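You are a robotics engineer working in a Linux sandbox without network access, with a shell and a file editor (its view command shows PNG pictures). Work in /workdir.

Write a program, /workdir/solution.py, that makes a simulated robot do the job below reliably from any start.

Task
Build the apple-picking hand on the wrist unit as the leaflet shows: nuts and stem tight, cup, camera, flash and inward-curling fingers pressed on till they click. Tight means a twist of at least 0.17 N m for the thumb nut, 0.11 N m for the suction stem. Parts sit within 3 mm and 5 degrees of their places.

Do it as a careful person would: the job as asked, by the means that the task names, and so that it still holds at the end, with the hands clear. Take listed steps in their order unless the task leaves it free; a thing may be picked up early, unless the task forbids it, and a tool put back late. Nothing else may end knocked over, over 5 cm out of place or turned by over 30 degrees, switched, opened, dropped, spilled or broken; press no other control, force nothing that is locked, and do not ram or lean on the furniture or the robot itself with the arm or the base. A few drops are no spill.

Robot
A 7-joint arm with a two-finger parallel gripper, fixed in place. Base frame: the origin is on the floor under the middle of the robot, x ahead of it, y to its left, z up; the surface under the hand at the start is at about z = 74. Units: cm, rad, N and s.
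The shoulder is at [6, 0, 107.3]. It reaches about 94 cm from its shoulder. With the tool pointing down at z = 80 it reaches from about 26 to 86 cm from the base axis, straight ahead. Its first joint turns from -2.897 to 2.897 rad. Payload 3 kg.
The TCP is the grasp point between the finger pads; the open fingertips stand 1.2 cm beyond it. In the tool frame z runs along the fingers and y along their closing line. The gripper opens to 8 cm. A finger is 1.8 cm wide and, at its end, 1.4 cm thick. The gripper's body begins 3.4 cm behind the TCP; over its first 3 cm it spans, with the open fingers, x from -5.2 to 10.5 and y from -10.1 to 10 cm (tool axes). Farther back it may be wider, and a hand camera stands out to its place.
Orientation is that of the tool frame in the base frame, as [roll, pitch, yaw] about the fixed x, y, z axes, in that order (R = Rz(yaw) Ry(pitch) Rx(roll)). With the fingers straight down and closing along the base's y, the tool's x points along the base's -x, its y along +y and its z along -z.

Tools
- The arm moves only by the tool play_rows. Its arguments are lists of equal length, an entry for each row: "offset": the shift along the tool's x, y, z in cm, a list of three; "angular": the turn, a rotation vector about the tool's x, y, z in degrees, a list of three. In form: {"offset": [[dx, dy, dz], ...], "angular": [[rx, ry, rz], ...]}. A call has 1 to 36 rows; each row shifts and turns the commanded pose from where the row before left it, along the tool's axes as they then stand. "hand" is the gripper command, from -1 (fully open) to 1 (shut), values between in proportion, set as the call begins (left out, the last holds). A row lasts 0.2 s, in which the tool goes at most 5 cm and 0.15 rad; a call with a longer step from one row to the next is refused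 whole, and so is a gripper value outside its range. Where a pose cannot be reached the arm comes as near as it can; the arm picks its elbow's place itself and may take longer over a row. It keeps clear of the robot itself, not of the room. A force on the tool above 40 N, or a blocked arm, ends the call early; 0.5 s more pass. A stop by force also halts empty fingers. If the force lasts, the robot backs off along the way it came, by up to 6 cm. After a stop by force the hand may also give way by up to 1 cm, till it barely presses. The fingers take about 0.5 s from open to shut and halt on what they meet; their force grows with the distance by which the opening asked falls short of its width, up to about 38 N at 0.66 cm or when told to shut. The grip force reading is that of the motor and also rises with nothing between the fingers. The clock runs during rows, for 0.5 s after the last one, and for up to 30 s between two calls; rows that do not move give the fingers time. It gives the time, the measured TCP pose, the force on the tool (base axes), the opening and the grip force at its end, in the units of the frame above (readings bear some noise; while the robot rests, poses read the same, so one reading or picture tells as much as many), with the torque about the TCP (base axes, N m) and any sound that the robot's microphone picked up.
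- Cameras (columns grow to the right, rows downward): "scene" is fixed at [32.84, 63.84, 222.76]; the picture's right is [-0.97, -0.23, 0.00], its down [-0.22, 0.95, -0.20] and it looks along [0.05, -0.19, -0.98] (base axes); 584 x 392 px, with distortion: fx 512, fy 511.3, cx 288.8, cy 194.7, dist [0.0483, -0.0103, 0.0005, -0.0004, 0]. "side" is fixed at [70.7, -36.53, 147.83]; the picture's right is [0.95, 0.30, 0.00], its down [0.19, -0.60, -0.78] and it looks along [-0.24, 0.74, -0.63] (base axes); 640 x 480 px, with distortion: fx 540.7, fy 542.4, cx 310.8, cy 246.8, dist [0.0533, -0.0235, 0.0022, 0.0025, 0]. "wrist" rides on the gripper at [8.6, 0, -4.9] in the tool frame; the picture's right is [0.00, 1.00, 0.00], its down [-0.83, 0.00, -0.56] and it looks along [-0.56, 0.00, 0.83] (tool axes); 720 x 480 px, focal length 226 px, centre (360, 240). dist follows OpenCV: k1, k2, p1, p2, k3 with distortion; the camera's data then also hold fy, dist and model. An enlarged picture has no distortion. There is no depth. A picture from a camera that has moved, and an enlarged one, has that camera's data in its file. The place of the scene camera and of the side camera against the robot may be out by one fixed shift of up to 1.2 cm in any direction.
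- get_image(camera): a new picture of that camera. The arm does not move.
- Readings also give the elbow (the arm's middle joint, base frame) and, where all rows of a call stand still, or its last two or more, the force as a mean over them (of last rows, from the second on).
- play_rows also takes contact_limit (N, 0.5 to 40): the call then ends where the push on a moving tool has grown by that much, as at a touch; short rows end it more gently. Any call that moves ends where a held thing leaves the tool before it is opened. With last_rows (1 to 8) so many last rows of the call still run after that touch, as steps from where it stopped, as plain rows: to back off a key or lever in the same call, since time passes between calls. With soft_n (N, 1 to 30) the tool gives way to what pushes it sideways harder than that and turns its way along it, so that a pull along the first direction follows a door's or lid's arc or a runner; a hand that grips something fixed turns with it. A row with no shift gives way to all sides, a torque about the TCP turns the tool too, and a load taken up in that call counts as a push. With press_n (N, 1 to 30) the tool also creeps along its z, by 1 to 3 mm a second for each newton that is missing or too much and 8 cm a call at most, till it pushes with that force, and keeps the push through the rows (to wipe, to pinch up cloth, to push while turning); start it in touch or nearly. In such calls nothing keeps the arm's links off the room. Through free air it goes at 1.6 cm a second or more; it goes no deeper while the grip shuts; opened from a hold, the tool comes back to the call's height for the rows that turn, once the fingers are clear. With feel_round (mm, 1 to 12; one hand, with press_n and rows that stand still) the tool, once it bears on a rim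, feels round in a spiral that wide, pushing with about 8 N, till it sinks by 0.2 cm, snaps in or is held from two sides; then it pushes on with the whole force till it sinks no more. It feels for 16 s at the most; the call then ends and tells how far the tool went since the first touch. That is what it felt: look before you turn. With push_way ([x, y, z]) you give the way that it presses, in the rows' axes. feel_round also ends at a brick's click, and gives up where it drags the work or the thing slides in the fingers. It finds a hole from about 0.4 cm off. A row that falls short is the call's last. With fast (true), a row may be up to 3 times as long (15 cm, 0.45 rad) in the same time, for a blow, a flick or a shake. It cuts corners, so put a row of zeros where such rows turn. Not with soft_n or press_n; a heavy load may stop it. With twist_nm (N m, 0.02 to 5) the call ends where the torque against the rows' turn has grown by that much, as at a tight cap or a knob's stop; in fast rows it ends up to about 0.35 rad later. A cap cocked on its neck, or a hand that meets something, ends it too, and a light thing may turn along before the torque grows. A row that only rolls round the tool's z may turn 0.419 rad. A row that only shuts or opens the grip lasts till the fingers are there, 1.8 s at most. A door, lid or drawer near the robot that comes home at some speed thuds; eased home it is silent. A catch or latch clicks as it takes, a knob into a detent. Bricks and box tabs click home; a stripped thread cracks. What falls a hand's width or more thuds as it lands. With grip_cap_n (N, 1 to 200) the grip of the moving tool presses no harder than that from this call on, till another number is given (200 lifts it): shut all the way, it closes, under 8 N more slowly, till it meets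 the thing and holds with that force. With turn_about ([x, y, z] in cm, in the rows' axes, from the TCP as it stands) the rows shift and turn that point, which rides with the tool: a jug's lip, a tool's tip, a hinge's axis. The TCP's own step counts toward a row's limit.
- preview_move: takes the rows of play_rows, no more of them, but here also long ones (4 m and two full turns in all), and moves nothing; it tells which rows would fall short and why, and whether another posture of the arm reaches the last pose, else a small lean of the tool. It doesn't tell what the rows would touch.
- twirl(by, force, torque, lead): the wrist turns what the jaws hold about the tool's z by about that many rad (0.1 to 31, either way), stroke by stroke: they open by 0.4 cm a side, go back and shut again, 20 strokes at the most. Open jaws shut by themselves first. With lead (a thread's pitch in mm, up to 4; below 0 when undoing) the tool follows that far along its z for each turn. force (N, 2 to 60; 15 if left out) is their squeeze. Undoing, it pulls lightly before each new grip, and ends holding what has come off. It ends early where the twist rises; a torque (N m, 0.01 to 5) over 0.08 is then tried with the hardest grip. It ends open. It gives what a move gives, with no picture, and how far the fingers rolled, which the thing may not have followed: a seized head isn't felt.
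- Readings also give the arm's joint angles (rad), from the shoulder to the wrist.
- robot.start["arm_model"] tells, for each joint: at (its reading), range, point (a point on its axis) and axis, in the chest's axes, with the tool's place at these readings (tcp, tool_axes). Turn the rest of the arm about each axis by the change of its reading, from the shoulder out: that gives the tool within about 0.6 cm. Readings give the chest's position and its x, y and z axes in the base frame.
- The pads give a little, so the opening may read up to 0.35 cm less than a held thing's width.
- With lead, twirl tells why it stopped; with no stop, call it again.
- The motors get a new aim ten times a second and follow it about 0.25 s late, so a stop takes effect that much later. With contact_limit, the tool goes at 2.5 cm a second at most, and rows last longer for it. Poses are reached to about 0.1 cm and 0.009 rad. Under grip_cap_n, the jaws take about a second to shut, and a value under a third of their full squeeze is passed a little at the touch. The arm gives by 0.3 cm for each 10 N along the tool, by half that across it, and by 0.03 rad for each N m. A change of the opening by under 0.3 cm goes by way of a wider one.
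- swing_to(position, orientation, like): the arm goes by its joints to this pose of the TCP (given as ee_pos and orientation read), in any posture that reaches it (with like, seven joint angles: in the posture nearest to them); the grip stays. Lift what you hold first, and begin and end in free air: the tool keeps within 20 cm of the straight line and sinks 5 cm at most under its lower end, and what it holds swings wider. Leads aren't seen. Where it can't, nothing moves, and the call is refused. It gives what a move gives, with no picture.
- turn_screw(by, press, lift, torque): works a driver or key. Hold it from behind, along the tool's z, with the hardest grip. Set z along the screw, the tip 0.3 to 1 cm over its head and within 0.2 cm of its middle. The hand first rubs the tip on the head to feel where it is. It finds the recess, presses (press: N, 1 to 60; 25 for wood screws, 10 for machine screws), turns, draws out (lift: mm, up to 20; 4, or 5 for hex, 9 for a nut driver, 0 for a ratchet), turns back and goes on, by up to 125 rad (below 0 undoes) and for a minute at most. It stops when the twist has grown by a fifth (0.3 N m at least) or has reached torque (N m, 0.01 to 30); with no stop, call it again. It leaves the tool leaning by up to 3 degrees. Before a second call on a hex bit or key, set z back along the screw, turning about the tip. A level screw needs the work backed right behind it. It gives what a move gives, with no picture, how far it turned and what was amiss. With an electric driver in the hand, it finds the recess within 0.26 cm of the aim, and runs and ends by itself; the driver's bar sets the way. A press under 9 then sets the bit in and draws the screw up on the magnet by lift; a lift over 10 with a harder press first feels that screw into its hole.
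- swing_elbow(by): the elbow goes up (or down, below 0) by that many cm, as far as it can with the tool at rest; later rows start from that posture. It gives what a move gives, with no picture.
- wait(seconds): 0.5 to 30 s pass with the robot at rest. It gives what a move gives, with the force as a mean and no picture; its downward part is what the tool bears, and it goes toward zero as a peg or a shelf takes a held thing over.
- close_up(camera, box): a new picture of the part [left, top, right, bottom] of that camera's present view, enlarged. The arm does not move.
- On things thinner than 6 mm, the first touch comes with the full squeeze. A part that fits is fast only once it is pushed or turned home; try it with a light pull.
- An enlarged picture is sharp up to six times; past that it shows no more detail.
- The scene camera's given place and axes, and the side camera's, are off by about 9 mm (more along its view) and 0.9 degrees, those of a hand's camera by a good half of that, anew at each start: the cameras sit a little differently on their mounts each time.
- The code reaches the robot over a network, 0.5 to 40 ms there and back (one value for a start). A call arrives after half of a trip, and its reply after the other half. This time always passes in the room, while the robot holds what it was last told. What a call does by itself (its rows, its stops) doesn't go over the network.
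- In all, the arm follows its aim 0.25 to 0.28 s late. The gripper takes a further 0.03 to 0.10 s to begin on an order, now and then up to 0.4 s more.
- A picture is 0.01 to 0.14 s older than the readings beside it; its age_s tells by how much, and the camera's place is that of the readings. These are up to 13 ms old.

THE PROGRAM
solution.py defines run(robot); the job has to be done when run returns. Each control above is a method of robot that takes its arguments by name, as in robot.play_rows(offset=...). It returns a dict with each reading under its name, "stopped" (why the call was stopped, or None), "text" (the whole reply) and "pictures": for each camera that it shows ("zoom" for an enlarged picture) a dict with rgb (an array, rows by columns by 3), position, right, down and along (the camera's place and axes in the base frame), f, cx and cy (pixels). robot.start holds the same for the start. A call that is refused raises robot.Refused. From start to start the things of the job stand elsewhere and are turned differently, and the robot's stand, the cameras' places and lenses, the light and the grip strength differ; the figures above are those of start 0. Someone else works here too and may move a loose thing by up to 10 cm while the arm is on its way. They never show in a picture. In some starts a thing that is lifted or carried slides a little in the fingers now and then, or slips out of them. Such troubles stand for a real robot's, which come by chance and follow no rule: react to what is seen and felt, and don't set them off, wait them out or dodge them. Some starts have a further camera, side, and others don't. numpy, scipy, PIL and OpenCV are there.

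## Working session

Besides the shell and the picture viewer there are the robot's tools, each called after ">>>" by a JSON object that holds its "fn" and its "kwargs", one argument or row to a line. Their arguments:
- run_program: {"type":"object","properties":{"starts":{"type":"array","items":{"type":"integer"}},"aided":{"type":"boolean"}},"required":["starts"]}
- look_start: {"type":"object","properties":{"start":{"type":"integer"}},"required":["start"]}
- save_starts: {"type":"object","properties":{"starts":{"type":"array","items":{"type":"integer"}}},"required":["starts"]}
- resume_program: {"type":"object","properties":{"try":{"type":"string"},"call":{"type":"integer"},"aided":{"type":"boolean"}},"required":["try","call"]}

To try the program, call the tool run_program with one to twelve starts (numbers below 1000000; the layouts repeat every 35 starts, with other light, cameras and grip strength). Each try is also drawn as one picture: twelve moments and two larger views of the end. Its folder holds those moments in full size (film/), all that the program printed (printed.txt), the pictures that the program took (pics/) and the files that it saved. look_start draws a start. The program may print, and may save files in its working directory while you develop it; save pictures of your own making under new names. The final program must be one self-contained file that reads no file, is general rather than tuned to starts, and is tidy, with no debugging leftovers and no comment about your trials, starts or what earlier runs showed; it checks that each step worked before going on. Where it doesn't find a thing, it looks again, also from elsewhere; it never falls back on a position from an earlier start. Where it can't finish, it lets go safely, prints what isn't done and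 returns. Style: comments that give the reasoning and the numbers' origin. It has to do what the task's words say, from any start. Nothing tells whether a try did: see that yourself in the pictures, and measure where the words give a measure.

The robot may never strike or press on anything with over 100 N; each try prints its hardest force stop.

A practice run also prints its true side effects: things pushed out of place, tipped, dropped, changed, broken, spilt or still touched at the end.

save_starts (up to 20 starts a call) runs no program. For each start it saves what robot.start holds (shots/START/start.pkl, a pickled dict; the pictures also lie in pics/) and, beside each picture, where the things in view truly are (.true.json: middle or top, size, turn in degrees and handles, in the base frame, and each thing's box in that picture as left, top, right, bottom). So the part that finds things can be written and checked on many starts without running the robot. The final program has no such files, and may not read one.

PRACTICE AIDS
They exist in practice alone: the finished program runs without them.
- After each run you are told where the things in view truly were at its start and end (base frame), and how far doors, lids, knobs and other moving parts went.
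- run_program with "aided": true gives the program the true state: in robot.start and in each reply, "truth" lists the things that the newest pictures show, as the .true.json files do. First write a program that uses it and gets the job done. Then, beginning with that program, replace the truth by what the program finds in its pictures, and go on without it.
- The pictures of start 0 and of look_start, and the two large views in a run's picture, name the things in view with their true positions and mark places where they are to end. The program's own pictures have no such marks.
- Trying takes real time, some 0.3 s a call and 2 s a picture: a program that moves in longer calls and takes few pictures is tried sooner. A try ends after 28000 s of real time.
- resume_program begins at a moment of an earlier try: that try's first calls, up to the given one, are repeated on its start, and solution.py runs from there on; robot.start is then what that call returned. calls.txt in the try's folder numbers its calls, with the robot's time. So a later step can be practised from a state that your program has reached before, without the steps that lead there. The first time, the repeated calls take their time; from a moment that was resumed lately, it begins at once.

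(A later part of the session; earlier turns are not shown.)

```bash
cd /workdir && wc -l dev/src/*.py && cat dev/build.py && cat dev/src/a_geometry.py dev/src/b_shapes.py
```

```text
  220 dev/src/a_geometry.py
  191 dev/src/b_shapes.py
  274 dev/src/c_vision.py
  214 dev/src/d_arm.py
  165 dev/src/e_scene.py
  337 dev/src/f_plan.py
 1401 total
"""build.py [extra files...]: concatenates dev/src into dev/lib.py; with --solution also into solution.py"""
import glob, sys
text=''.join(open(f).read() for f in sorted(glob.glob('/workdir/dev/src/*.py')))
open('/workdir/dev/lib.py','w').write(text)
if '--solution' in sys.argv:
    extra=''.join(open(f).read() for f in sys.argv[1:] if f.endswith('.py'))
    open('/workdir/solution.py','w').write((text+extra).rstrip('\n')+'\n')
"""Builds the apple-picking hand on the wrist unit, in the order of the leaflet.

The hand camera does all the seeing.  Every thing is described by a small solid
model, and a thing is found by laying its model's edges and colours over the
pictures.  The unit is found first and serves as the target that calibrates the
camera's mount; then the table is surveyed.  Each part is looked at again before
it is gripped, in the fingers before it goes on, and in its place afterwards.

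Lengths are in cm, angles in rad, forces in N; a pose is a 4 x 4 matrix.
"""
import functools
import itertools
from dataclasses import dataclass, field

import cv2
import numpy as np
from scipy.spatial import ConvexHull
from scipy.spatial.transform import Rotation

# ---------------------------------------------------------------- geometry

X, Y, Z = np.eye(3)
TURN = 2 * np.pi
DEG = np.pi / 180


def norm(v):
    return np.linalg.norm(v, axis=-1)


def unit(v):
    return v / np.maximum(norm(v), 1e-12)[..., None]


def rot(vector):
    return cv2.Rodrigues(np.asarray(vector, float))[0]


def rotvec(R):
    return Rotation.from_matrix(R).as_rotvec()


def rot_onto(a, b):
    """The shortest rotation that takes direction a to direction b."""
    axis = np.cross(a, b)
    return rot((unit(axis) if norm(axis) > 1e-9 else Y) * np.arctan2(norm(axis), a @ b))


def pose(position=(0, 0, 0), R=None, yaw=0.0):
    T = np.eye(4)
    T[:3, :3] = rot(yaw * Z) if R is None else R
    T[:3, 3] = position
    return T


def inv(T):
    return pose(-T[:3, :3].T @ T[:3, 3], T[:3, :3].T)


def apply(T, points):
    return np.asarray(points) @ T[:3, :3].T + T[:3, 3]


def shifted(T, by):
    return pose(T[:3, 3] + by, T[:3, :3])


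def apart(A, B):
    """Distance and angle between two poses."""
    return norm(A[:3, 3] - B[:3, 3]), norm(rotvec(A[:3, :3].T @ B[:3, :3]))


def heading(angle):
    return np.array([np.cos(angle), np.sin(angle), 0.0])


def bearing_of(vector):
    return np.arctan2(vector[1], vector[0])


def yaws(n, span=TURN):
    return np.array([pose(yaw=span * k / n) for k in range(n)])


def grid(middle, radius, step):
    """Points at the height of middle, in a disc round it."""
    xy = np.mgrid[-radius:radius:step, -radius:radius:step].reshape(2, -1).T
    return middle + np.c_[xy, np.zeros(len(xy))][norm(xy) < radius]


def thinned(points, step):
    """Indices of one point in each cube of that size."""
    return np.sort(np.unique(np.floor(points / step + 0.37), axis=0, return_index=True)[1])


def box(x0, x1, y0, y1, z0, z1):
    return np.array(list(itertools.product((x0, x1), (y0, y1), (z0, z1))), float)


def slab(hx, hy, z0, z1, x=0.0):
    return box(x - hx, x + hx, -hy, hy, z0, z1)


def lathe(*profile, at=(0, 0), n=24):
    """Corners of a round solid from (radius, z) pairs; one flat looks along +x."""
    a = (np.arange(n) + 0.5) * TURN / n
    grow = 2 / (1 + np.cos(np.pi / n))          # the polygon straddles the circle
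    return np.concatenate([np.c_[at[0] + grow * r * np.cos(a), at[1] + grow * r * np.sin(a),
                                 np.full(n, z)] for r, z in profile])


def cylinder(r, z0, z1, **where):
    return lathe((r, z0), (r, z1), **where)


class Solids:
    """A union of convex solids, each given by its corners."""

    def __init__(self, corners):
        self.hulls = [ConvexHull(c) for c in corners]
        planes = [h.equations[np.unique(np.round(h.equations, 5) + 0.0, axis=0, return_index=True)[1]]
                  for h in self.hulls]
        self.planes = np.concatenate(planes)
        self.first = np.cumsum([0] + [len(p) for p in planes[:-1]])
        self.corners = np.concatenate(corners)
        self.middle = (self.corners.min(0) + self.corners.max(0)) / 2
        self.radius = norm(self.corners - self.middle).max()

    def distances(self, points):
        """A lower bound of each point's distance from each solid; negative inside."""
        return np.maximum.reduceat(points @ self.planes[:, :3].T + self.planes[:, 3], self.first, axis=1)

    def cast(self, origins, directions):
        """How far each ray goes till it enters a solid (inf if it never does)."""
        height = origins @ self.planes[:, :3].T + self.planes[:, 3] + 0.004
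        rate = directions @ self.planes[:, :3].T
        t = -height / np.where(np.abs(rate) < 1e-9, 1e-9, rate)
        enter = np.maximum(np.maximum.reduceat(np.where(rate <= -1e-9, t, 0), self.first, axis=1), 0)
        leave = np.minimum.reduceat(np.where(rate > -1e-9, t, 1e4), self.first, axis=1)
        return np.where(enter < leave, enter, np.inf).min(1)

    def hides(self, points, eye):
        way = unit(eye - points)
        return self.cast(points + 0.03 * way, way) < norm(eye - points)


class Shape(Solids):
    """Coloured solids, with points along their edges and over their faces."""

    def __init__(self, solids, step=0.1):
        super().__init__([corners for corners, _ in solids])
        self._sample_edges(step)
        self._sample_faces(step, np.array([colour for _, colour in solids]))
        skin = np.r_[self.edge, self.face]
        self.skin = skin[thinned(skin, 3 * step)]
        self._outlooks = {}

    def _buried(self, points, owner):
        d = self.distances(points)
        d[np.arange(len(points)), owner] = 1
        return (d < 0).any(1)

    def _sample_edges(self, step):
        rows = []
        for k, hull in enumerate(self.hulls):
            normals = hull.equations[:, :3]
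            for i, (triangle, neighbours) in enumerate(zip(hull.simplices, hull.neighbors)):
                for corner, j in enumerate(neighbours):
                    if j > i and normals[i] @ normals[j] < 0.99999:
                        a, b = hull.points[np.delete(triangle, corner)]
                        n = max(1, round(norm(b - a) / step))
                        rows += [(k, *(a + (b - a) * (m + 0.5) / n), *unit(b - a), *normals[i], *normals[j])
                                 for m in range(n)]
        rows = np.array(rows)
        owner, (P, along, n1, n2) = rows[:, 0].astype(int), np.split(rows[:, 1:], 4, axis=1)
        # An edge doesn't show where other solids cover both its faces, or carry one on flush.
        cos, e = (n1 * n2).sum(1, keepdims=True), 0.004
        b1 = self._buried(P + e * n1 + 3 * e * unit(n1 * cos - n2), owner)
        b2 = self._buried(P + e * n2 + 3 * e * unit(n2 * cos - n1), owner)
        keep = ~((b1 & b2) | ((b1 | b2) & ~self._buried(P + 2 * e * unit(n1 + n2), owner)))
        self.edge, self.along, self.n1, self.n2 = P[keep], along[keep], n1[keep], n2[keep]
        self.sharp = cos[keep, 0] < 0.88        # blunter edges show only as an outline

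    def _sample_faces(self, step, colours):
        triangles = np.concatenate([h.points[h.simplices] for h in self.hulls])
        normals = np.concatenate([h.equations[:, :3] for h in self.hulls])
        owner = np.concatenate([np.full(len(h.simplices), k) for k, h in enumerate(self.hulls)])
        area = norm(np.cross(triangles[:, 1] - triangles[:, 0], triangles[:, 2] - triangles[:, 0])) / 2
        random = np.random.default_rng(0)
        i = random.choice(len(area), int(area.sum() / (1.5 * step) ** 2), p=area / area.sum())
        P = (triangles[i] * random.dirichlet((1, 1, 1), len(i))[..., None]).sum(1)
        keep = thinned(P, 2.5 * step)
        keep = keep[~self._buried(P[keep] + 0.004 * normals[i[keep]], owner[i[keep]])]
        self.face, self.normal, self.colour = P[keep], normals[i[keep]], colours[owner[i[keep]]]

    def edges_from(self, eye):
        """Indices of the edge points that show from there."""
        way = eye - self.edge
        f1, f2 = (way * self.n1).sum(1) > 0, (way * self.n2).sum(1) > 0
        i = np.flatnonzero(np.where(self.sharp, f1 | f2, f1 ^ f2))
        return i[~self.hides(self.edge[i], eye)]

    def faces_from(self, eye):
        """Indices of the face points that show from there, each as often as its slant allows."""
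        slant = (unit(eye - self.face) * self.normal).sum(1)
        i = np.flatnonzero(slant > 0.15 + 0.85 * (np.arange(len(slant)) * 0.618 % 1))
        return i[~self.hides(self.face[i], eye)]

    def outlook(self, eye):
        """A few of the edge and face points that show from about that side, kept for reuse."""
        key = tuple(np.round(unit(eye - self.middle) * 5))
        if key not in self._outlooks:
            eye = self.middle + 35 * unit(np.array(key))
            edges, faces = self.edges_from(eye), self.faces_from(eye)
            few = int(np.clip(12 * self.radius, 40, 120))
            self._outlooks[key] = tuple(i[np.linspace(0, len(i) - 1, min(n, len(i))).astype(int)]
                                        for i, n in ((edges, few), (faces, few // 2)))
        return self._outlooks[key]


# ---------------------------------------------------------------- the things
# All sizes were measured on enlarged pictures of the things.  A part's frame has its origin
# in the middle of its underside and z up; the unit's frame lies on the table, with x toward
# the flash's bracket and y toward the leaflet.

PALE, DARK, RED, WARM, GREEN, BLUE, ANY = range(7)

STUDS = (30 * DEG, 150 * DEG, 270 * DEG)        # bearings round the unit's shaft
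CHANNELS = (90 * DEG, 210 * DEG, 330 * DEG)
STUD_CIRCLE = 4.8
DISC_TOP = 5.8
BRACKET_TOP = 4.6
PEG_OUT = 9.7
PLATE = (8.46, 6.97, 0.8)                       # half length, half width, height
BOARD = (9.0, 3.5, 1.17)


def hole(r, z, at=(0, 0)):
    """A hole shows only by its rim, so it is a wafer of no set colour."""
    return cylinder(r, z - 0.02, z + 0.012, at=at, n=16), ANY


def turned(bearings, solids):
    return [(apply(pose(yaw=a), corners), colour) for a in bearings for corners, colour in solids]


def unit_shape():
    solids = [(slab(*PLATE[:2], 0, PLATE[2]), RED),
              (cylinder(4.8, PLATE[2], 1.95), PALE), (cylinder(4.15, 1.95, 5.2), PALE),
              (cylinder(6.19, 5.2, DISC_TOP, n=48), DARK),
              (slab(11.39, 2.27, 4.1, BRACKET_TOP), PALE),
              (cylinder(0.59, DISC_TOP, 9.7, n=16), PALE),
              (lathe((0.4, 9.7), (0.4, 10.7), (0.3, 10.8), n=16), PALE),
              (lathe((0.5, BRACKET_TOP), (0.5, 5.57), (0.35, 5.77), at=(PEG_OUT, 0), n=16), PALE),
              (np.r_[slab(0.5, 0.9, BRACKET_TOP, 5.5, -PEG_OUT), slab(0.35, 0.75, 5.5, 5.8, -PEG_OUT)], PALE)]
    solids += [(cylinder(0.4, PLATE[2], 0.9, at=at, n=8), PALE)
               for at in itertools.product((-7.24, 7.24), (-5.71, 5.71))]
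    stud = dict(at=(STUD_CIRCLE, 0), n=12)
    solids += turned(STUDS, [(cylinder(0.64, DISC_TOP, 7.45, **stud), PALE),
                             (lathe((0.29, 7.45), (0.29, 9.37), (0.21, 9.45), **stud), PALE)])
    # A channel is three walls, each with a lip that flares outward.
    knee, lip = 6.35, 6.72
    walls = [box(5.67, 5.82, -1.05, 1.05, DISC_TOP, knee),
             np.r_[box(5.67, 5.82, -1.05, 1.05, knee, knee), box(5.8, 5.97, -1.05, 1.05, lip, lip)]]
    for side in ((1, 1, 1), (1, -1, 1)):
        walls += [side * box(2.4, 5.96, 1.05, 1.2, DISC_TOP, knee),
                  side * np.r_[box(2.4, 5.96, 1.05, 1.2, knee, knee), box(2.4, 5.96, 1.19, 1.36, lip, lip)]]
    return Shape(solids + turned(CHANNELS, [(wall, PALE) for wall in walls]), step=0.14)


def leaflet_shape():
    """A board that leans back from its lower edge, the origin, over a flat foot."""
    leaning = pose(R=rot(-32 * DEG * X))
    return Shape([(apply(leaning, box(-21.3, 21.3, 0, 0.3, 0, 31.3)), PALE),
                  (box(-21.2, 21.2, 0.3, 16.6, 0, 0.2), ANY)], step=0.35)


def board_shape():
    return Shape([(slab(*BOARD[:2], 0, BOARD[2]), WARM)]
                 + [(cylinder(0.45, BOARD[2], 2.1, at=(x, 0), n=8), ANY) for x in (-6, 0, 6)], step=0.14)


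def finger_shape():
    """A square socket and a blade of four straight pieces that curls toward -x."""
    knots = ((1.96, -0.37, 0.6), (4.55, 0.31, 1.29), (7.03, 0.5, 1.5), (9.22, -0.1, 0.9), (10.83, -1.2, -0.2))
    blade = [box(inner, outer, -0.89, 0.89, z, z) for z, inner, outer in knots]
    pad = [box(inner - 0.28, inner, -0.85, 0.85, z, z) for z, inner, _ in knots[2:]]
    return Shape([(slab(0.99, 0.99, 0, 1.96), PALE)]
                 + [(np.r_[a, b], PALE) for a, b in zip(blade, blade[1:])]
                 + [(np.r_[a, b], GREEN) for a, b in zip(pad, pad[1:])])


@dataclass(eq=False)
class Kind:
    """A kind of thing.

    fold:  how many turns about its z look the same; 0 for a round thing.
    lies:  the directions that may point down when it has fallen over.
    holds: where the jaws may take it: (middle of the zone, closing line, width, how unwelcome).
    """
    name: str
    shape: Shape
    colour: int
    count: int = 1
    fold: int = 1
    lies: tuple = ()
    holds: tuple = ()

    def rest(self, down):
        """Its pose on level ground, on the side of its hull that faces about that way."""
        faces = ConvexHull(self.shape.corners).equations
        face = faces[np.argmax(faces[:, :3] @ unit(np.array(down, float)))]
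        return pose(-face[3] * Z, np.eye(3) if face[2] < -0.999 else rot_onto(face[:3], -Z))

    def twins(self):
        """The turns about its z that leave it the same."""
        return yaws(self.fold or 24)


def hold(z, width, x=0.0, line=Y, cost=0.0):
    return np.array([x, 0, z]), unit(np.array(line, float)), width, cost


UNIT = Kind('wrist unit', unit_shape(), DARK)
LEAFLET = Kind('leaflet', leaflet_shape(), PALE)
PEG_BOARD = Kind('peg board', board_shape(), WARM, fold=2)

GEAR = Kind('drive gear', Shape([(cylinder(1.84, 0, 1.54), WARM), hole(0.63, 1.54)]), WARM,
            fold=0, lies=(X,), holds=(hold(0.8, 3.68),))
KNUCKLE = Kind('knuckle block', Shape([
    (box(-1.79, -0.17, -0.97, 0.97, 0, 1.6), BLUE), (box(-0.17, 1.79, -0.97, 0.97, 0, 2.4), BLUE),
    (np.r_[slab(0.5, 0.58, 2.4, 3.6, 0.8), slab(0.37, 0.45, 3.8, 3.8, 0.8)], PALE)]), BLUE,
    count=3, lies=(Y, -Y, X, -X, (-0.7, 0, 0.7)),
    holds=(hold(1.5, 1.94, x=0.8), hold(1.0, 3.58, line=X, cost=2.0)))
COVER = Kind('three-armed cover', Shape(
    [(cylinder(3.16, 0, 0.58, n=32), PALE), (cylinder(1.37, 0.58, 2.2), PALE), hole(0.665, 2.2)]
    + turned((0, TURN / 3, 2 * TURN / 3), [(box(2.5, 4.3, -0.89, 0.89, 0, 0.58), PALE),
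                                           (cylinder(1.01, 0, 0.58, at=(STUD_CIRCLE, 0), n=16), PALE),
                                           hole(0.365, 0.58, (STUD_CIRCLE, 0))])), PALE,
    fold=3, holds=tuple(hold(1.45, 2.74, line=heading(a * DEG)) for a in range(0, 60, 15)))
NUT = Kind('thumb nut', Shape([(cylinder(0.62, 0, 1.13, n=16), WARM), (cylinder(1.22, 1.13, 2.46), RED),
                               hole(0.3, 2.46)]), RED,
           count=3, fold=0, lies=(X, (0.88, 0, -0.47), Z), holds=(hold(1.8, 2.44),))
STEM = Kind('suction stem', Shape([(lathe((1.19, 0), (1.19, 2.1), (1.1, 2.19)), WARM),
                                   (lathe((0.45, 2.19), (0.45, 3.0), (0.33, 3.16), n=16), WARM)]), WARM,
            fold=0, lies=(X,), holds=(hold(1.2, 2.38),))
CUP = Kind('suction cup', Shape([(cylinder(0.98, 0, 1.1), GREEN),
                                 (lathe((0.98, 1.1), (1.7, 1.56), (0.98, 1.9)), GREEN),
                                 (lathe((0.98, 1.9), (1.8, 2.25), (0.98, 2.55)), GREEN),
                                 (lathe((0.98, 2.43), (1.8, 2.85), (1.8, 2.93)), GREEN)]), GREEN,
           fold=0, lies=(Z, X, (0.9, 0, -0.42)), holds=(hold(2.4, 3.6),))
FLASH = Kind('flash head', Shape([(cylinder(1.39, 0, 3.2), WARM), (cylinder(1.09, 3.2, 3.27), PALE)]), WARM,
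             fold=0, lies=(X, Z), holds=(hold(2.0, 2.78),))
CAMERA = Kind('fruit camera', Shape([(slab(1.25, 2.17, 0, 3.0), DARK)] + [
    solid for y in (-1.1, 1.1)
    for solid in ((cylinder(0.72, 3.0, 3.32, at=(0, y), n=16), ANY), hole(0.53, 3.32, (0, y)))]), DARK,
    fold=2, lies=(X, Y, Z), holds=(hold(2.0, 4.34), hold(2.0, 2.5, line=X)))
FINGER = Kind('curved finger', finger_shape(), PALE, count=3, lies=(Y, -Y, (1, 0, -0.07), -X),
              holds=(hold(9.4, 1.78, x=0.2), hold(8.1, 1.78, x=0.6, cost=0.5), hold(5.8, 1.78, x=0.9, cost=1.0),
                     hold(5.8, 0.99, x=0.9, line=(1, 0, -0.08), cost=2.0)))

PARTS = (KNUCKLE, NUT, CUP, FLASH, GEAR, STEM, CAMERA, COVER, FINGER)


def jaw_corners(opening):
    """The two jaws in the tool frame: a tip that carries the pad, and a shank that flares."""
    h = opening / 2
    tip = np.r_[box(-0.9, 0.9, h, h + 1.45, 1.2, 1.2), box(-0.95, 0.95, h, h + 1.6, -0.65, -0.65)]
    shank = np.r_[box(-0.95, 0.95, h + 0.1, h + 1.6, -0.65, -0.65), box(-1.05, 1.05, h + 0.1, h + 2.7, -3.5, -2.3)]
    return [corners * (1, side, 1) for side in (1, -1) for corners in (tip, shank)]


def hand_corners():
    """The gripper's body, the box on its back, and the hand camera on its strut."""
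    camera = apply(pose((9.3, 0, -6.5), rot(-34 * DEG * Y)), slab(1.35, 1.35, -1.35, 1.35))
    return [np.r_[slab(2.1, 10.2, -3.4, -3.4), slab(3.1, 10.4, -11.3, -8)],
            box(-5.2, -2, -1.7, 1.7, -8.6, -5), camera,
            np.r_[slab(0.6, 0.6, -7.6, -6.4, 9), slab(0.6, 0.6, -13, -10.5, 2.5)]]


@dataclass(eq=False)
class Thing:
    """A thing in the room.  It is loose until it is built in, or if it is never to be moved, fixed."""
    kind: Kind
    pose: np.ndarray
    loose: bool = False

    @property
    def place(self):
        return self.pose[:3, 3]

    @property
    def middle(self):
        return apply(self.pose, self.kind.shape.middle)

    @property
    def corners(self):
        return apply(self.pose, self.kind.shape.corners)

    @property
    def skin(self):
        return apply(self.pose, self.kind.shape.skin)

    @property
    def upright(self):
        return self.pose[2, 2] > np.cos(10 * DEG)

    def distance(self, points):
        return self.kind.shape.distances(apply(inv(self.pose), points)).min(1)
```

```bash
cd /workdir && cat dev/src/c_vision.py dev/src/d_arm.py
```

```text
# ---------------------------------------------------------------- seeing

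# The hand camera in the tool frame, as the robot's data give it.
CAMERA_ON_TOOL = pose((8.6, 0, -4.9), rot(-34.24 * DEG * Y) @ rot(90 * DEG * Z))

# How well a pixel's class (columns) agrees with a surface's colour (rows).  Shaded steel reads
# as dark, as does the shaded side of anything; red and brass blend where they meet.
GRASS = 6                                       # a class that no part's colour agrees with
AGREEMENT = np.array([[1.0, 0.6, 0.0, 0.0, 0.2, 0.0, 0.2],
                      [0.2, 1.0, 0.0, 0.0, 0.0, 0.1, 0.0],
                      [0.0, 0.2, 1.0, 0.2, 0.0, 0.0, 0.0],
                      [0.0, 0.2, 0.2, 1.0, 0.0, 0.0, 0.0],
                      [0.1, 0.3, 0.0, 0.0, 1.0, 0.0, 0.0],
                      [0.0, 0.2, 0.0, 0.0, 0.0, 1.0, 0.0],
                      [0.8, 0.8, 0.8, 0.8, 0.8, 0.8, 0.8]], np.float32)

# The ways in which a fit may move a thing, as (shift, turn) in the base frame.
SLIDE = np.eye(6)[[0, 1]]
LEVEL = np.eye(6)[[0, 1, 5]]
RAISED = np.eye(6)[[0, 1, 2, 5]]
FREE = np.eye(6)
BINS = 8                                        # edge directions told apart in a search
CELL = 4                                        # pixels to a cell of a view's depth map


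def classify(rgb):
    """Each pixel's colour class.  The greys (table, steel) give the cast and the brightness."""
    rgb = cv2.GaussianBlur(rgb, (0, 0), 0.7) + 4
    some = rgb[::6, ::6].reshape(-1, 3)
    grey = some[(some.min(1) > 0.68 * some.max(1)) & (some.max(1) > 50) & (some.max(1) < 250)]
    if len(grey) < 50:
        grey = np.full((1, 3), 150.0)
    cast = np.median(grey / grey.mean(1, keepdims=True), axis=0)
    hue, saturation, value = cv2.split(cv2.cvtColor((rgb / cast).astype(np.float32), cv2.COLOR_RGB2HSV))
    value = value / np.percentile(grey.mean(1), 70)
    classes = np.array([RED, WARM, GRASS, GREEN, BLUE, RED], np.uint8)[np.digitize(hue, (18, 62, 125, 190, 280))]
    plain = saturation < 0.24 + 0.035 / np.maximum(value, 0.05)
    return np.where(plain, np.where(value < 0.58, DARK, PALE), classes).astype(np.uint8)


@dataclass
class Lens:
    """What calibration has found out about the hand camera."""
    mount: np.ndarray = field(default_factory=pose)             # true pose against the given one
    offsets: list = field(default_factory=list)                 # the tool's readings against the camera's


class View:
    """A picture of the hand camera, and where it was taken from."""

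    def __init__(self, picture, lens, opening, aim):
        self.lens, self.aim = lens, aim
        axes = np.array([picture[k] for k in ('right', 'down', 'along')], float)
        self.given = pose(picture['position'], rot(rotvec(axes.T)))
        self.f = picture['f']
        self.centre = np.array([picture['cx'], picture['cy']]) - 0.5      # pixels count from their middles
        self.hand = Solids(jaw_corners(max(opening - 0.1, 0)) + hand_corners()[:1])
        rgb = np.asarray(picture['rgb'], np.float32)
        self.size = np.array(rgb.shape[1::-1])
        self.classes = classify(rgb)
        # The root evens out grain and contrast between bright and dark places.
        self.tone = cv2.GaussianBlur(np.sqrt(rgb + 10), (0, 0), 0.8)
        grain = np.percentile(norm(self.tone[2:] - self.tone[:-2])[::4, ::4], 25) / 2
        self.faint = max(0.17, 5 * grain)       # the slope of an edge that counts by half
        self._ridges = None
        self.refresh()

    def refresh(self):
        """Takes over the latest calibration."""
        given = shifted(self.given, np.mean(self.lens.offsets, axis=0))
        self.tool = given @ inv(CAMERA_ON_TOOL)
        self.pose = given @ self.lens.mount
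        self.eye = self.pose[:3, 3]

    def local(self, points):
        return (points - self.eye) @ self.pose[:3, :3]

    def pixels(self, points):
        q = self.local(points)
        return self.centre + self.f * q[..., :2] / np.maximum(q[..., 2:], 0.1)

    def rays(self, pixels):
        return unit(np.c_[(pixels - self.centre) / self.f, np.ones(len(pixels))]) @ self.pose[:3, :3].T

    def scale(self, point):
        """Pixels to a cm at that point."""
        return self.f / max(self.local(point)[2], 1.0)

    def frames(self, points, border=1):
        uv = self.pixels(points)
        return ((uv >= border) & (uv <= self.size - 1 - border)).all(-1)

    def shows(self, points, others=(), border=1):
        """Which points are in the picture, hidden neither by the hand nor by those things."""
        shown = self.frames(points, border)
        screens = [(self.hand, self.tool)] + [(thing.kind.shape, thing.pose) for thing in others]
        for solids, T in screens:
            to_eye = self.eye - points[shown]
            off_line = norm(np.cross(unit(to_eye), apply(T, solids.middle) - points[shown]))
            i = np.flatnonzero(shown)[off_line < solids.radius]
            if len(i):
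                shown[i] = ~solids.hides(apply(inv(T), points[i]), apply(inv(T), self.eye))
        return shown

    def across(self, points, along):
        """The direction in the picture that crosses edges which run that way."""
        return unit(self.pixels(points + 0.01 * along) - self.pixels(points))[:, ::-1] * (1, -1)

    def crossings(self, uv, normal, reach):
        """The four strongest edges within reach on each line: their offsets in pixels and their worth."""
        steps = np.arange(-reach - 2, reach + 3, dtype=float)
        line = uv[:, None] + steps[None, :, None] * normal[:, None]
        beside = 1.5 * (normal[:, ::-1] * (1, -1))[:, None]
        tone = sum(cv2.remap(self.tone, (line + k * beside).astype(np.float32), None, cv2.INTER_LINEAR,
                             borderMode=cv2.BORDER_REPLICATE) for k in (-1, 0, 1)) / 3
        slope = norm(tone[:, 2:] - tone[:, :-2]) / 2
        a, b, c = slope[:, :-2], slope[:, 1:-1], slope[:, 2:]
        peak = (b >= a) & (b > c) & (b > self.faint / 3)
        offset = steps[2:-2] + np.where(peak, (a - c) / 2 / np.minimum(a - 2 * b + c, -1e-9), 0)
        worth = peak * b ** 2 / (b ** 2 + self.faint ** 2) * (0.6 + 0.4 * b / (slope.max(1, keepdims=True) + 1e-6))
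        best = np.argsort(-worth, axis=1)[:, :4]
        return np.take_along_axis(offset, best, 1), np.take_along_axis(worth, best, 1)

    def ridges(self, slack):
        """For each edge direction, how strong an edge lies within about slack cm of each pixel."""
        slack = int(np.clip(round(slack * self.scale(self.aim)), 1, 20))
        if self._ridges is None or self._ridges[0] != slack:
            gx, gy = (cv2.Sobel(self.tone, cv2.CV_32F, *order) / 8 for order in ((1, 0), (0, 1)))
            xx, yy, xy = (gx * gx).sum(2), (gy * gy).sum(2), (gx * gy).sum(2)
            power, angle = np.hypot(xx - yy, 2 * xy), np.arctan2(2 * xy, xx - yy) / 2
            worth = 255 * power / (power + (1.5 * self.faint) ** 2)
            disc = cv2.getStructuringElement(cv2.MORPH_ELLIPSE, (2 * slack + 1,) * 2)
            self._ridges = slack, np.array([
                cv2.dilate((worth * np.cos(angle - k * np.pi / BINS) ** 8).astype(np.uint8), disc)
                for k in range(BINS)])
        return self._ridges[1]

    def forget(self):
        """Starts the map of how far away the known things are, with the hand alone."""
        self.refresh()
        self.depth = np.full(self.size[::-1] // CELL, np.inf, np.float32)
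        self.learn(self.hand, self.tool)

    def learn(self, solids, T):
        """Enters a known thing into that map."""
        rows, columns = self.depth.shape
        uv = self.pixels(apply(T, solids.corners)) / CELL
        (u0, v0), (u1, v1) = (np.clip(c, 0, (columns, rows)).astype(int) for c in (uv.min(0), uv.max(0) + 1))
        if u1 > u0 and v1 > v0:
            grid = np.mgrid[v0:v1, u0:u1].reshape(2, -1).T[:, ::-1]
            rays = self.rays((grid + 0.5) * CELL - 0.5) @ T[:3, :3]
            eye = apply(inv(T), self.eye)[None]
            far = np.concatenate([solids.cast(eye, some) for some in np.array_split(rays, len(rays) // 2000 + 1)])
            self.depth[v0:v1, u0:u1] = np.minimum(self.depth[v0:v1, u0:u1], far.reshape(v1 - v0, -1))

    def sample(self, points):
        """Row and column of each point, and whether it is in the picture before all known things."""
        uv = np.round(self.pixels(points)).astype(int)
        inside = ((uv >= 0) & (uv < self.size)).all(-1)
        u, v = uv[..., 0] * inside, uv[..., 1] * inside
        return v, u, inside & (norm(points - self.eye) < self.depth[v // CELL, u // CELL] + 0.5)


def edge_lines(thing, view, others, reach):
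    """The thing's edge points that a view shows, and what the picture has across each of them."""
    shape, T = thing.kind.shape, thing.pose
    scale = view.scale(thing.middle)
    reach = int(np.clip(reach * scale, 3, 60))
    i = shape.edges_from(apply(inv(T), view.eye))
    i = i[::int(np.ceil(len(i) / 900)) or 1]
    i = i[view.shows(apply(T, shape.edge[i]), others, border=3)]
    if len(i) < 8:
        return None
    points = apply(T, shape.edge[i])
    normal = view.across(points, shape.along[i] @ T[:3, :3].T)
    return points, normal, reach, scale, *view.crossings(view.pixels(points), normal, reach)


def fit(thing, views, others=(), ways=LEVEL, reaches=(0.6, 0.3, 0.15), calibrate=False):
    """Moves a thing till its edges lie on those of the pictures, seeking them within each reach in turn.

    With calibrate, the camera's mount is fitted along with it.
    """
    for reach in reaches:
        rates, offsets, worths, wide, fine = [], [], [], [], []
        for view in views:
            lines = edge_lines(thing, view, others, reach)
            if lines is None:
                continue
            points, normal, pixels, scale, offset, worth = lines
            q = view.local(points)
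            # How far each point moves across its edge, in pixels, for a shift in the camera's axes.
            slant = (normal * q[:, :2]).sum(1) / q[:, 2]
            pull = np.c_[normal, -slant] * view.f / q[:, 2:]
            push = pull @ view.pose[:3, :3].T
            rate = np.c_[push, np.cross(points - thing.middle, push)] @ ways.T
            rates.append(np.c_[rate, -pull, -np.cross(q, pull)] if calibrate else rate)
            offsets.append(offset)
            worths.append(worth)
            wide.append(np.full(len(q), pixels / 2))
            fine.append(np.full(len(q), max(0.8, pixels / 6, 0.012 * scale)))   # models hold to 0.012 cm
        if not rates:
            return
        J, offset, worth, wide, fine = map(np.concatenate, (rates, offsets, worths, wide, fine))
        # Damping keeps still what the pictures leave open; a turn is weighed by the thing's size.
        stiffness = norm(ways * np.repeat((1, thing.kind.shape.radius), 3))
        damping = np.diag(np.r_[stiffness, (1, 1, 1, 30, 30, 30)][:J.shape[1]] ** 2) * 5 / reach ** 2
        x = np.zeros(J.shape[1])
        for share in np.linspace(0, 1, 12):     # each point trusts near edges more and more
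            sigma = wide ** (1 - share) * fine ** share
            weight = worth * np.exp(-((offset - (J @ x)[:, None]) / sigma[:, None]) ** 2 / 2)
            total = weight.sum(1)
            goal = (weight * offset).sum(1) / np.maximum(total, 1e-9)
            weighted = J.T * (total / (total + 0.2) / sigma ** 2)
            x = np.linalg.solve(weighted @ J + damping, weighted @ goal)
        move, middle = x[:len(ways)] @ ways, thing.middle
        thing.pose = pose(middle + move[:3], rot(move[3:])) @ pose(-middle) @ thing.pose
        if calibrate:
            views[0].lens.mount = views[0].lens.mount @ pose(x[-6:-3], rot(x[-3:]))
            for view in views:
                view.refresh()


def likeness(thing, views, others=()):
    """How well the pictures bear a thing out (0 to 1), and how many whole sights of it they hold."""
    shape, T = thing.kind.shape, thing.pose
    edges = colours = sights = 0.0
    for view in views:
        if not view.frames(thing.corners[::3]).any():
            continue
        i = shape.faces_from(apply(inv(T), view.eye))
        points = apply(T, shape.face[i])
        shown = view.shows(points, others)
        lines = edge_lines(thing, view, others, 0.1) if shown.any() else None
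        if lines is not None:
            *_, scale, offset, worth = lines
            u, v = np.round(view.pixels(points[shown])).astype(int).T
            hit = worth * np.exp(-(offset / max(1.3, 0.06 * scale)) ** 2 / 2)
            edges += shown.mean() * hit.max(1).mean()
            colours += shown.mean() * AGREEMENT[shape.colour[i[shown]], view.classes[v, u]].mean()
            sights += shown.mean()
    return (edges * colours / sights ** 2 if sights else 0.0), sights


def matches(kind, turns, spots, views, slack):
    """Tries a kind of thing in each of those poses on each spot; gives the best for each spot.

    A spot is the ground under the point 1 cm up the thing's own axis.  Edges count within
    slack cm.  Returns the scores and the poses.
    """
    shape = kind.shape
    scores, chosen = np.zeros(len(spots)), np.zeros(len(spots), int)
    turns = [shifted(T, -apply(T, Z) * (1, 1, 0)) for T in turns]
    tiles = np.unique(np.floor(spots[:, :2] / 10), axis=0, return_inverse=True)[1].ravel()
    for tile in np.unique(tiles):               # within a tile the same points show
        j = np.flatnonzero(tiles == tile)
        here, middle = spots[j, None].astype(np.float32), spots[j].mean(0)
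        near = [view for view in views if view.frames(spots[j]).any()]
        for k, T in enumerate(turns):
            sums = np.zeros((4, len(j)))
            for view in near:
                e, f = shape.outlook(apply(inv(T), view.eye - middle))
                points = apply(T, np.r_[shape.edge[e], shape.face[f]])
                normal = view.across(points[:len(e)] + middle, shape.along[e] @ T[:3, :3].T)
                bins = np.round(np.arctan2(normal[:, 1], normal[:, 0]) * BINS / np.pi).astype(int) % BINS
                (ve, vf), (ue, uf), (se, sf) = (np.split(a, [len(e)], axis=1) for a in view.sample(here + points))
                sums += ((view.ridges(slack)[bins, ve, ue] * se).mean(1) / 255, se.mean(1),
                         (AGREEMENT[shape.colour[f], view.classes[vf, uf]] * sf).mean(1), sf.mean(1))
            score = sums[0] / (sums[1] + 0.2) * sums[2] / (sums[3] + 0.2)      # a glimpse proves little
            better = score > scores[j]
            scores[j[better]], chosen[j[better]] = score[better], k
    return scores, [shifted(turns[k], spot) for k, spot in zip(chosen, spots)]


# ---------------------------------------------------------------- the arm

# Link lengths from the arm's model: shoulder to elbow, elbow to wrist, the wrist's offset from
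# the tool's axis, and from there to the TCP.  The forearm's own axis is bent down by KINK.
UPPER_ARM, FOREARM, WRIST_OFFSET, TOOL_LENGTH, KINK = 32.66, 39.28, 8.8, 20.7, 12.1 * DEG
ROW_SHIFT, ROW_TURN, ROW_ROLL, ROWS = 4.5, 0.14, 0.41, 36       # just within a call's limits
GIVE = np.array([0.015, 0.015, 0.03])                           # cm for each N, in the tool's axes


class Trouble(Exception):
    """A step went wrong in a way that a new look and a new try may mend."""


@dataclass
class Posture:
    """How the arm stands, elbow up, for a place and a direction of the tool."""
    hub: np.ndarray         # where the wrist's offset meets the tool's axis
    wrist: np.ndarray
    elbow: np.ndarray
    zero: np.ndarray        # the tool's axes with the last joint at zero
    slack: float            # how much farther the arm could stretch
    bend: float             # the sixth joint; the wrist is singular where it is zero


class Arm:
    """The robot's controls, in terms of poses.  It keeps track of the commanded pose, the aim."""

    def __init__(self, robot):
        self.robot = robot
        start, model = robot.start, robot.start['arm_model']
        self.shoulder = np.array(start['chest position']) + np.array(model['point'][0]) @ start['chest axes']
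        self.roll_range = np.array(model['range'][6])
        self.lens = Lens()
        self.heard = []
        self._read(start)
        self.aim = self.at

    def _read(self, reply):
        self.reply, self.stopped = reply, reply['stopped']
        self.at = pose(reply['ee_pos'], Rotation.from_euler('xyz', reply['orientation']).as_matrix())
        self.width = reply['grip_width']
        self.force = np.array(reply.get('mean force', reply['contact_force']))
        self.last_joint = reply['joint angles'][6]
        if reply.get('heard'):
            self.heard.append(str(reply['heard']))

    # -- kinematics

    def posture(self, position, way):
        hub = position - TOOL_LENGTH * way
        back = unit((self.shoulder - hub) * (1, 1, 0))
        side = first = unit(back - (back @ way) * way)
        for _ in range(4):                      # the wrist's offset lies in the forearm's plane
            wrist = hub + WRIST_OFFSET * side
            span, out = norm(wrist - self.shoulder), unit(wrist - self.shoulder)
            up = unit(Z - out[2] * out)
            along = (UPPER_ARM ** 2 - FOREARM ** 2 + span ** 2) / (2 * span)
            elbow = self.shoulder + along * out + np.sqrt(max(UPPER_ARM ** 2 - along ** 2, 0)) * up
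            forearm = rot(KINK * np.cross(up, out)) @ unit(wrist - elbow)
            athwart = (forearm @ way) * way - forearm
            side = unit(athwart + 0.1 * side)
        bend = np.arctan2(norm(athwart), forearm @ way) * (1 if athwart @ first > 0 else -1)
        return Posture(hub, wrist, elbow, np.c_[side, np.cross(way, side), way], UPPER_ARM + FOREARM - span, bend)

    def roll_of(self, T, posture=None):
        """The last joint's angle for a pose, counted about the middle of its range."""
        x = T[:3, 0] @ (posture or self.posture(T[:3, 3], T[:3, 2])).zero
        middle = self.roll_range.mean()
        return (np.arctan2(x[1], x[0]) - middle + np.pi) % TURN - np.pi + middle

    def rolled(self, position, way, roll):
        return pose(position, self.posture(position, way).zero @ rot(roll * Z))

    def strain(self, T):
        """How near a pose is to the arm's limits: 0 when far, inf when beyond."""
        posture = self.posture(T[:3, 3], T[:3, 2])
        room = np.abs(self.roll_of(T, posture) - self.roll_range.mean()) - np.ptp(self.roll_range) / 2
        if not (0.6 < posture.slack < 45 and posture.bend > 0.1 and room < -0.15):
            return np.inf
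        return max(0, 4 - posture.slack) * 0.5 + max(0, 0.5 - posture.bend) * 5 + max(0, room + 0.5) * 3

    def eased(self, T):
        """That pose, drawn in and rolled just so far that the arm takes it with ease."""
        position, way = T[:3, 3].copy(), T[:3, 2]
        while self.posture(position, way).slack < 3 and norm((position - self.shoulder)[:2]) > 40:
            position += unit((self.shoulder - position) * (1, 1, 0))
        roll = self.roll_of(pose(position, T[:3, :3]))
        return self.rolled(position, way, np.clip(roll, *(self.roll_range + (0.35, -0.35))))

    def line(self, goal, step=ROW_SHIFT, start=None):
        """Poses, a row apart, straight to a goal that is turned by little."""
        start = self.aim if start is None else start
        shift, turn = goal[:3, 3] - start[:3, 3], rotvec(start[:3, :3].T @ goal[:3, :3])
        n = int(max(1, np.ceil(norm(shift) / step), np.ceil(norm(turn) / ROW_TURN)))
        return [pose(start[:3, 3] + shift * k / n, start[:3, :3] @ rot(turn * k / n)) for k in range(1, n + 1)]

    def swing(self, start, goal):
        """Poses from start to goal, both included, that roll the way the last joint allows."""
        rolls = self.roll_of(start), self.roll_of(goal)
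        n = int(max(2, norm(goal[:3, 3] - start[:3, 3]) / 2, abs(rolls[1] - rolls[0]) / 0.1,
                    norm(goal[:3, 2] - start[:3, 2]) / 0.1))
        mixes = [(1 - t) * start + t * goal for t in np.linspace(0, 1, n + 1)]
        return [self.rolled(T[:3, 3], unit(T[:3, 2]), roll) for T, roll in zip(mixes, np.linspace(*rolls, n + 1))]

    def paced(self, path):
        """Rows along a path of poses, each as long as a row may be."""
        path = [self.aim] + list(path)
        lengths = [max(d / ROW_SHIFT, a / ROW_TURN) for d, a in map(apart, path, path[1:])]
        marks = np.r_[0, np.cumsum(lengths)]
        rows = []
        for mark in np.linspace(0, marks[-1], int(marks[-1]) + 2)[1:]:
            k = min(np.searchsorted(marks, mark, 'right'), len(lengths)) - 1
            t, (a, b) = (mark - marks[k]) / max(lengths[k], 1e-9), path[k:k + 2]
            rows.append(pose((1 - t) * a[:3, 3] + t * b[:3, 3], a[:3, :3] @ rot(t * rotvec(a[:3, :3].T @ b[:3, :3]))))
        return rows

    # -- moving

    def _rows(self, poses):
        steps = [inv(a) @ b for a, b in zip([self.aim] + poses, poses)]
        return dict(offset=[s[:3, 3].round(4).tolist() for s in steps],
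                    angular=[(rotvec(s[:3, :3]) / DEG).round(4).tolist() for s in steps])

    def can_follow(self, poses):
        """Asks the robot whether it would get through these poses, which may lie far apart."""
        try:
            return not self.robot.preview_move(**self._rows(poses)).get('would fall short')
        except self.robot.Refused:
            return True                         # too long to be previewed; the move itself will tell

    def _relaxed(self):
        """Where the tool would be if nothing pushed it."""
        R = self.at[:3, :3]
        return self.at[:3, 3] - R @ (GIVE * (self.force @ R))

    def play(self, poses, opening=None, **options):
        """Runs a row to each pose; tells whether all of them ran."""
        if opening is not None:
            options['hand'] = float(np.clip(1 - opening / 4, -1, 1))
        for k in range(0, len(poses), ROWS):
            some = poses[k:k + ROWS]
            far = apart(self.aim, some[-1])[0] > 10
            self._read(self.robot.play_rows(**self._rows(some), **options))
            # The robot doesn't tell its aim.  It stays within 0.1 cm and 0.01 rad of the readings,
            # so it is taken from them where they differ more, and drawn toward them on long ways.
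            position, R = some[-1][:3, 3], some[-1][:3, :3]
            turn = rotvec(R.T @ self.at[:3, :3])
            if self.stopped or 'press_n' in options or norm(position - self._relaxed()) > 0.25:
                position = self._relaxed()
            self.aim = pose(position, R @ rot(turn * (1 if norm(turn) > 0.035 else 0.3 * far)))
            if self.stopped:
                return False
        return True

    def roll(self, by, lead=0.0, wait=0, **options):
        """Turns the tool about its z, following a thread of that pitch, after some rows for the jaws."""
        n = int(abs(by) / ROW_ROLL) + 1
        return self.play([self.aim] * wait + [self.aim @ pose(lead * by * k / n / TURN * Z, yaw=by * k / n)
                                              for k in range(1, n + 1)], **options)

    def twirl(self, **options):
        self._read(self.robot.twirl(**options))
        self.aim = self.at

    def rest(self, rows=2, **options):
        return self.play([self.aim] * rows, **options)

    def move(self, goal, step=ROW_SHIFT, **options):
        return self.play(self.line(goal, step), **options)

    def home_in(self, goal, point=(0, 0, 0), within=0.04):
        """Takes out what the joints' friction leaves, for a point that rides with the tool."""
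        for _ in range(5):
            miss = apply(goal, point) - apply(self.at, point)
            turn = rotvec(goal[:3, :3] @ self.at[:3, :3].T)
            if norm(miss * (1, 1, 0.25)) < within and norm(turn) < 0.012:
                break
            turn *= 0.7 * (norm(turn) > 0.008)
            anchor = apply(self.aim, point)
            if not self.move(pose(anchor + 0.8 * miss, rot(turn)) @ pose(-anchor) @ self.aim):
                break

    # -- looking

    def view(self, picture, aim):
        """The readings of the tool and of its camera differ by a shift that stays the same."""
        self.lens.offsets.append((self.at @ CAMERA_ON_TOOL)[:3, 3] - picture['position'])
        return View(picture, self.lens, self.width, aim)

    def look(self, points, border=0.0):
        """A picture of just the part of the camera's view that holds those points, or None."""
        given = self.robot.start['pictures']['wrist']
        size = np.array(given['rgb'].shape[1::-1])
        q = apply(inv(self.at @ CAMERA_ON_TOOL @ self.lens.mount), points)
        q = q[q[:, 2] > 1]
        if len(q) == 0:
            return None
        uv = (given['cx'], given['cy']) + given['f'] * q[:, :2] / q[:, 2:]
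        spare = 4 + border * given['f'] / q[:, 2].mean()
        low, high = np.clip(uv.min(0) - spare, 0, size), np.clip(uv.max(0) + spare, 0, size)
        if (high - low < 8).any():
            return None
        share = np.clip(((high - low) / size).max(), 1 / 6, 1)          # sharp up to six times
        span = np.ceil(share * 120).astype(int) * size // 120
        corner = np.clip(np.round((low + high - span) / 2), 0, size - span).astype(int)
        reply = self.robot.close_up(camera='wrist', box=[*corner.tolist(), *(corner + span).tolist()])
        return self.view(reply['pictures']['zoom'], np.mean(points, axis=0))


def pointing_down(position, bearing, pitch=0.0):
    """A tool pose with its camera toward that bearing; pitch swings the tips toward the camera's side."""
    return pose(position, rot(bearing * Z) @ rot(np.pi * X) @ rot(pitch * Y))
```

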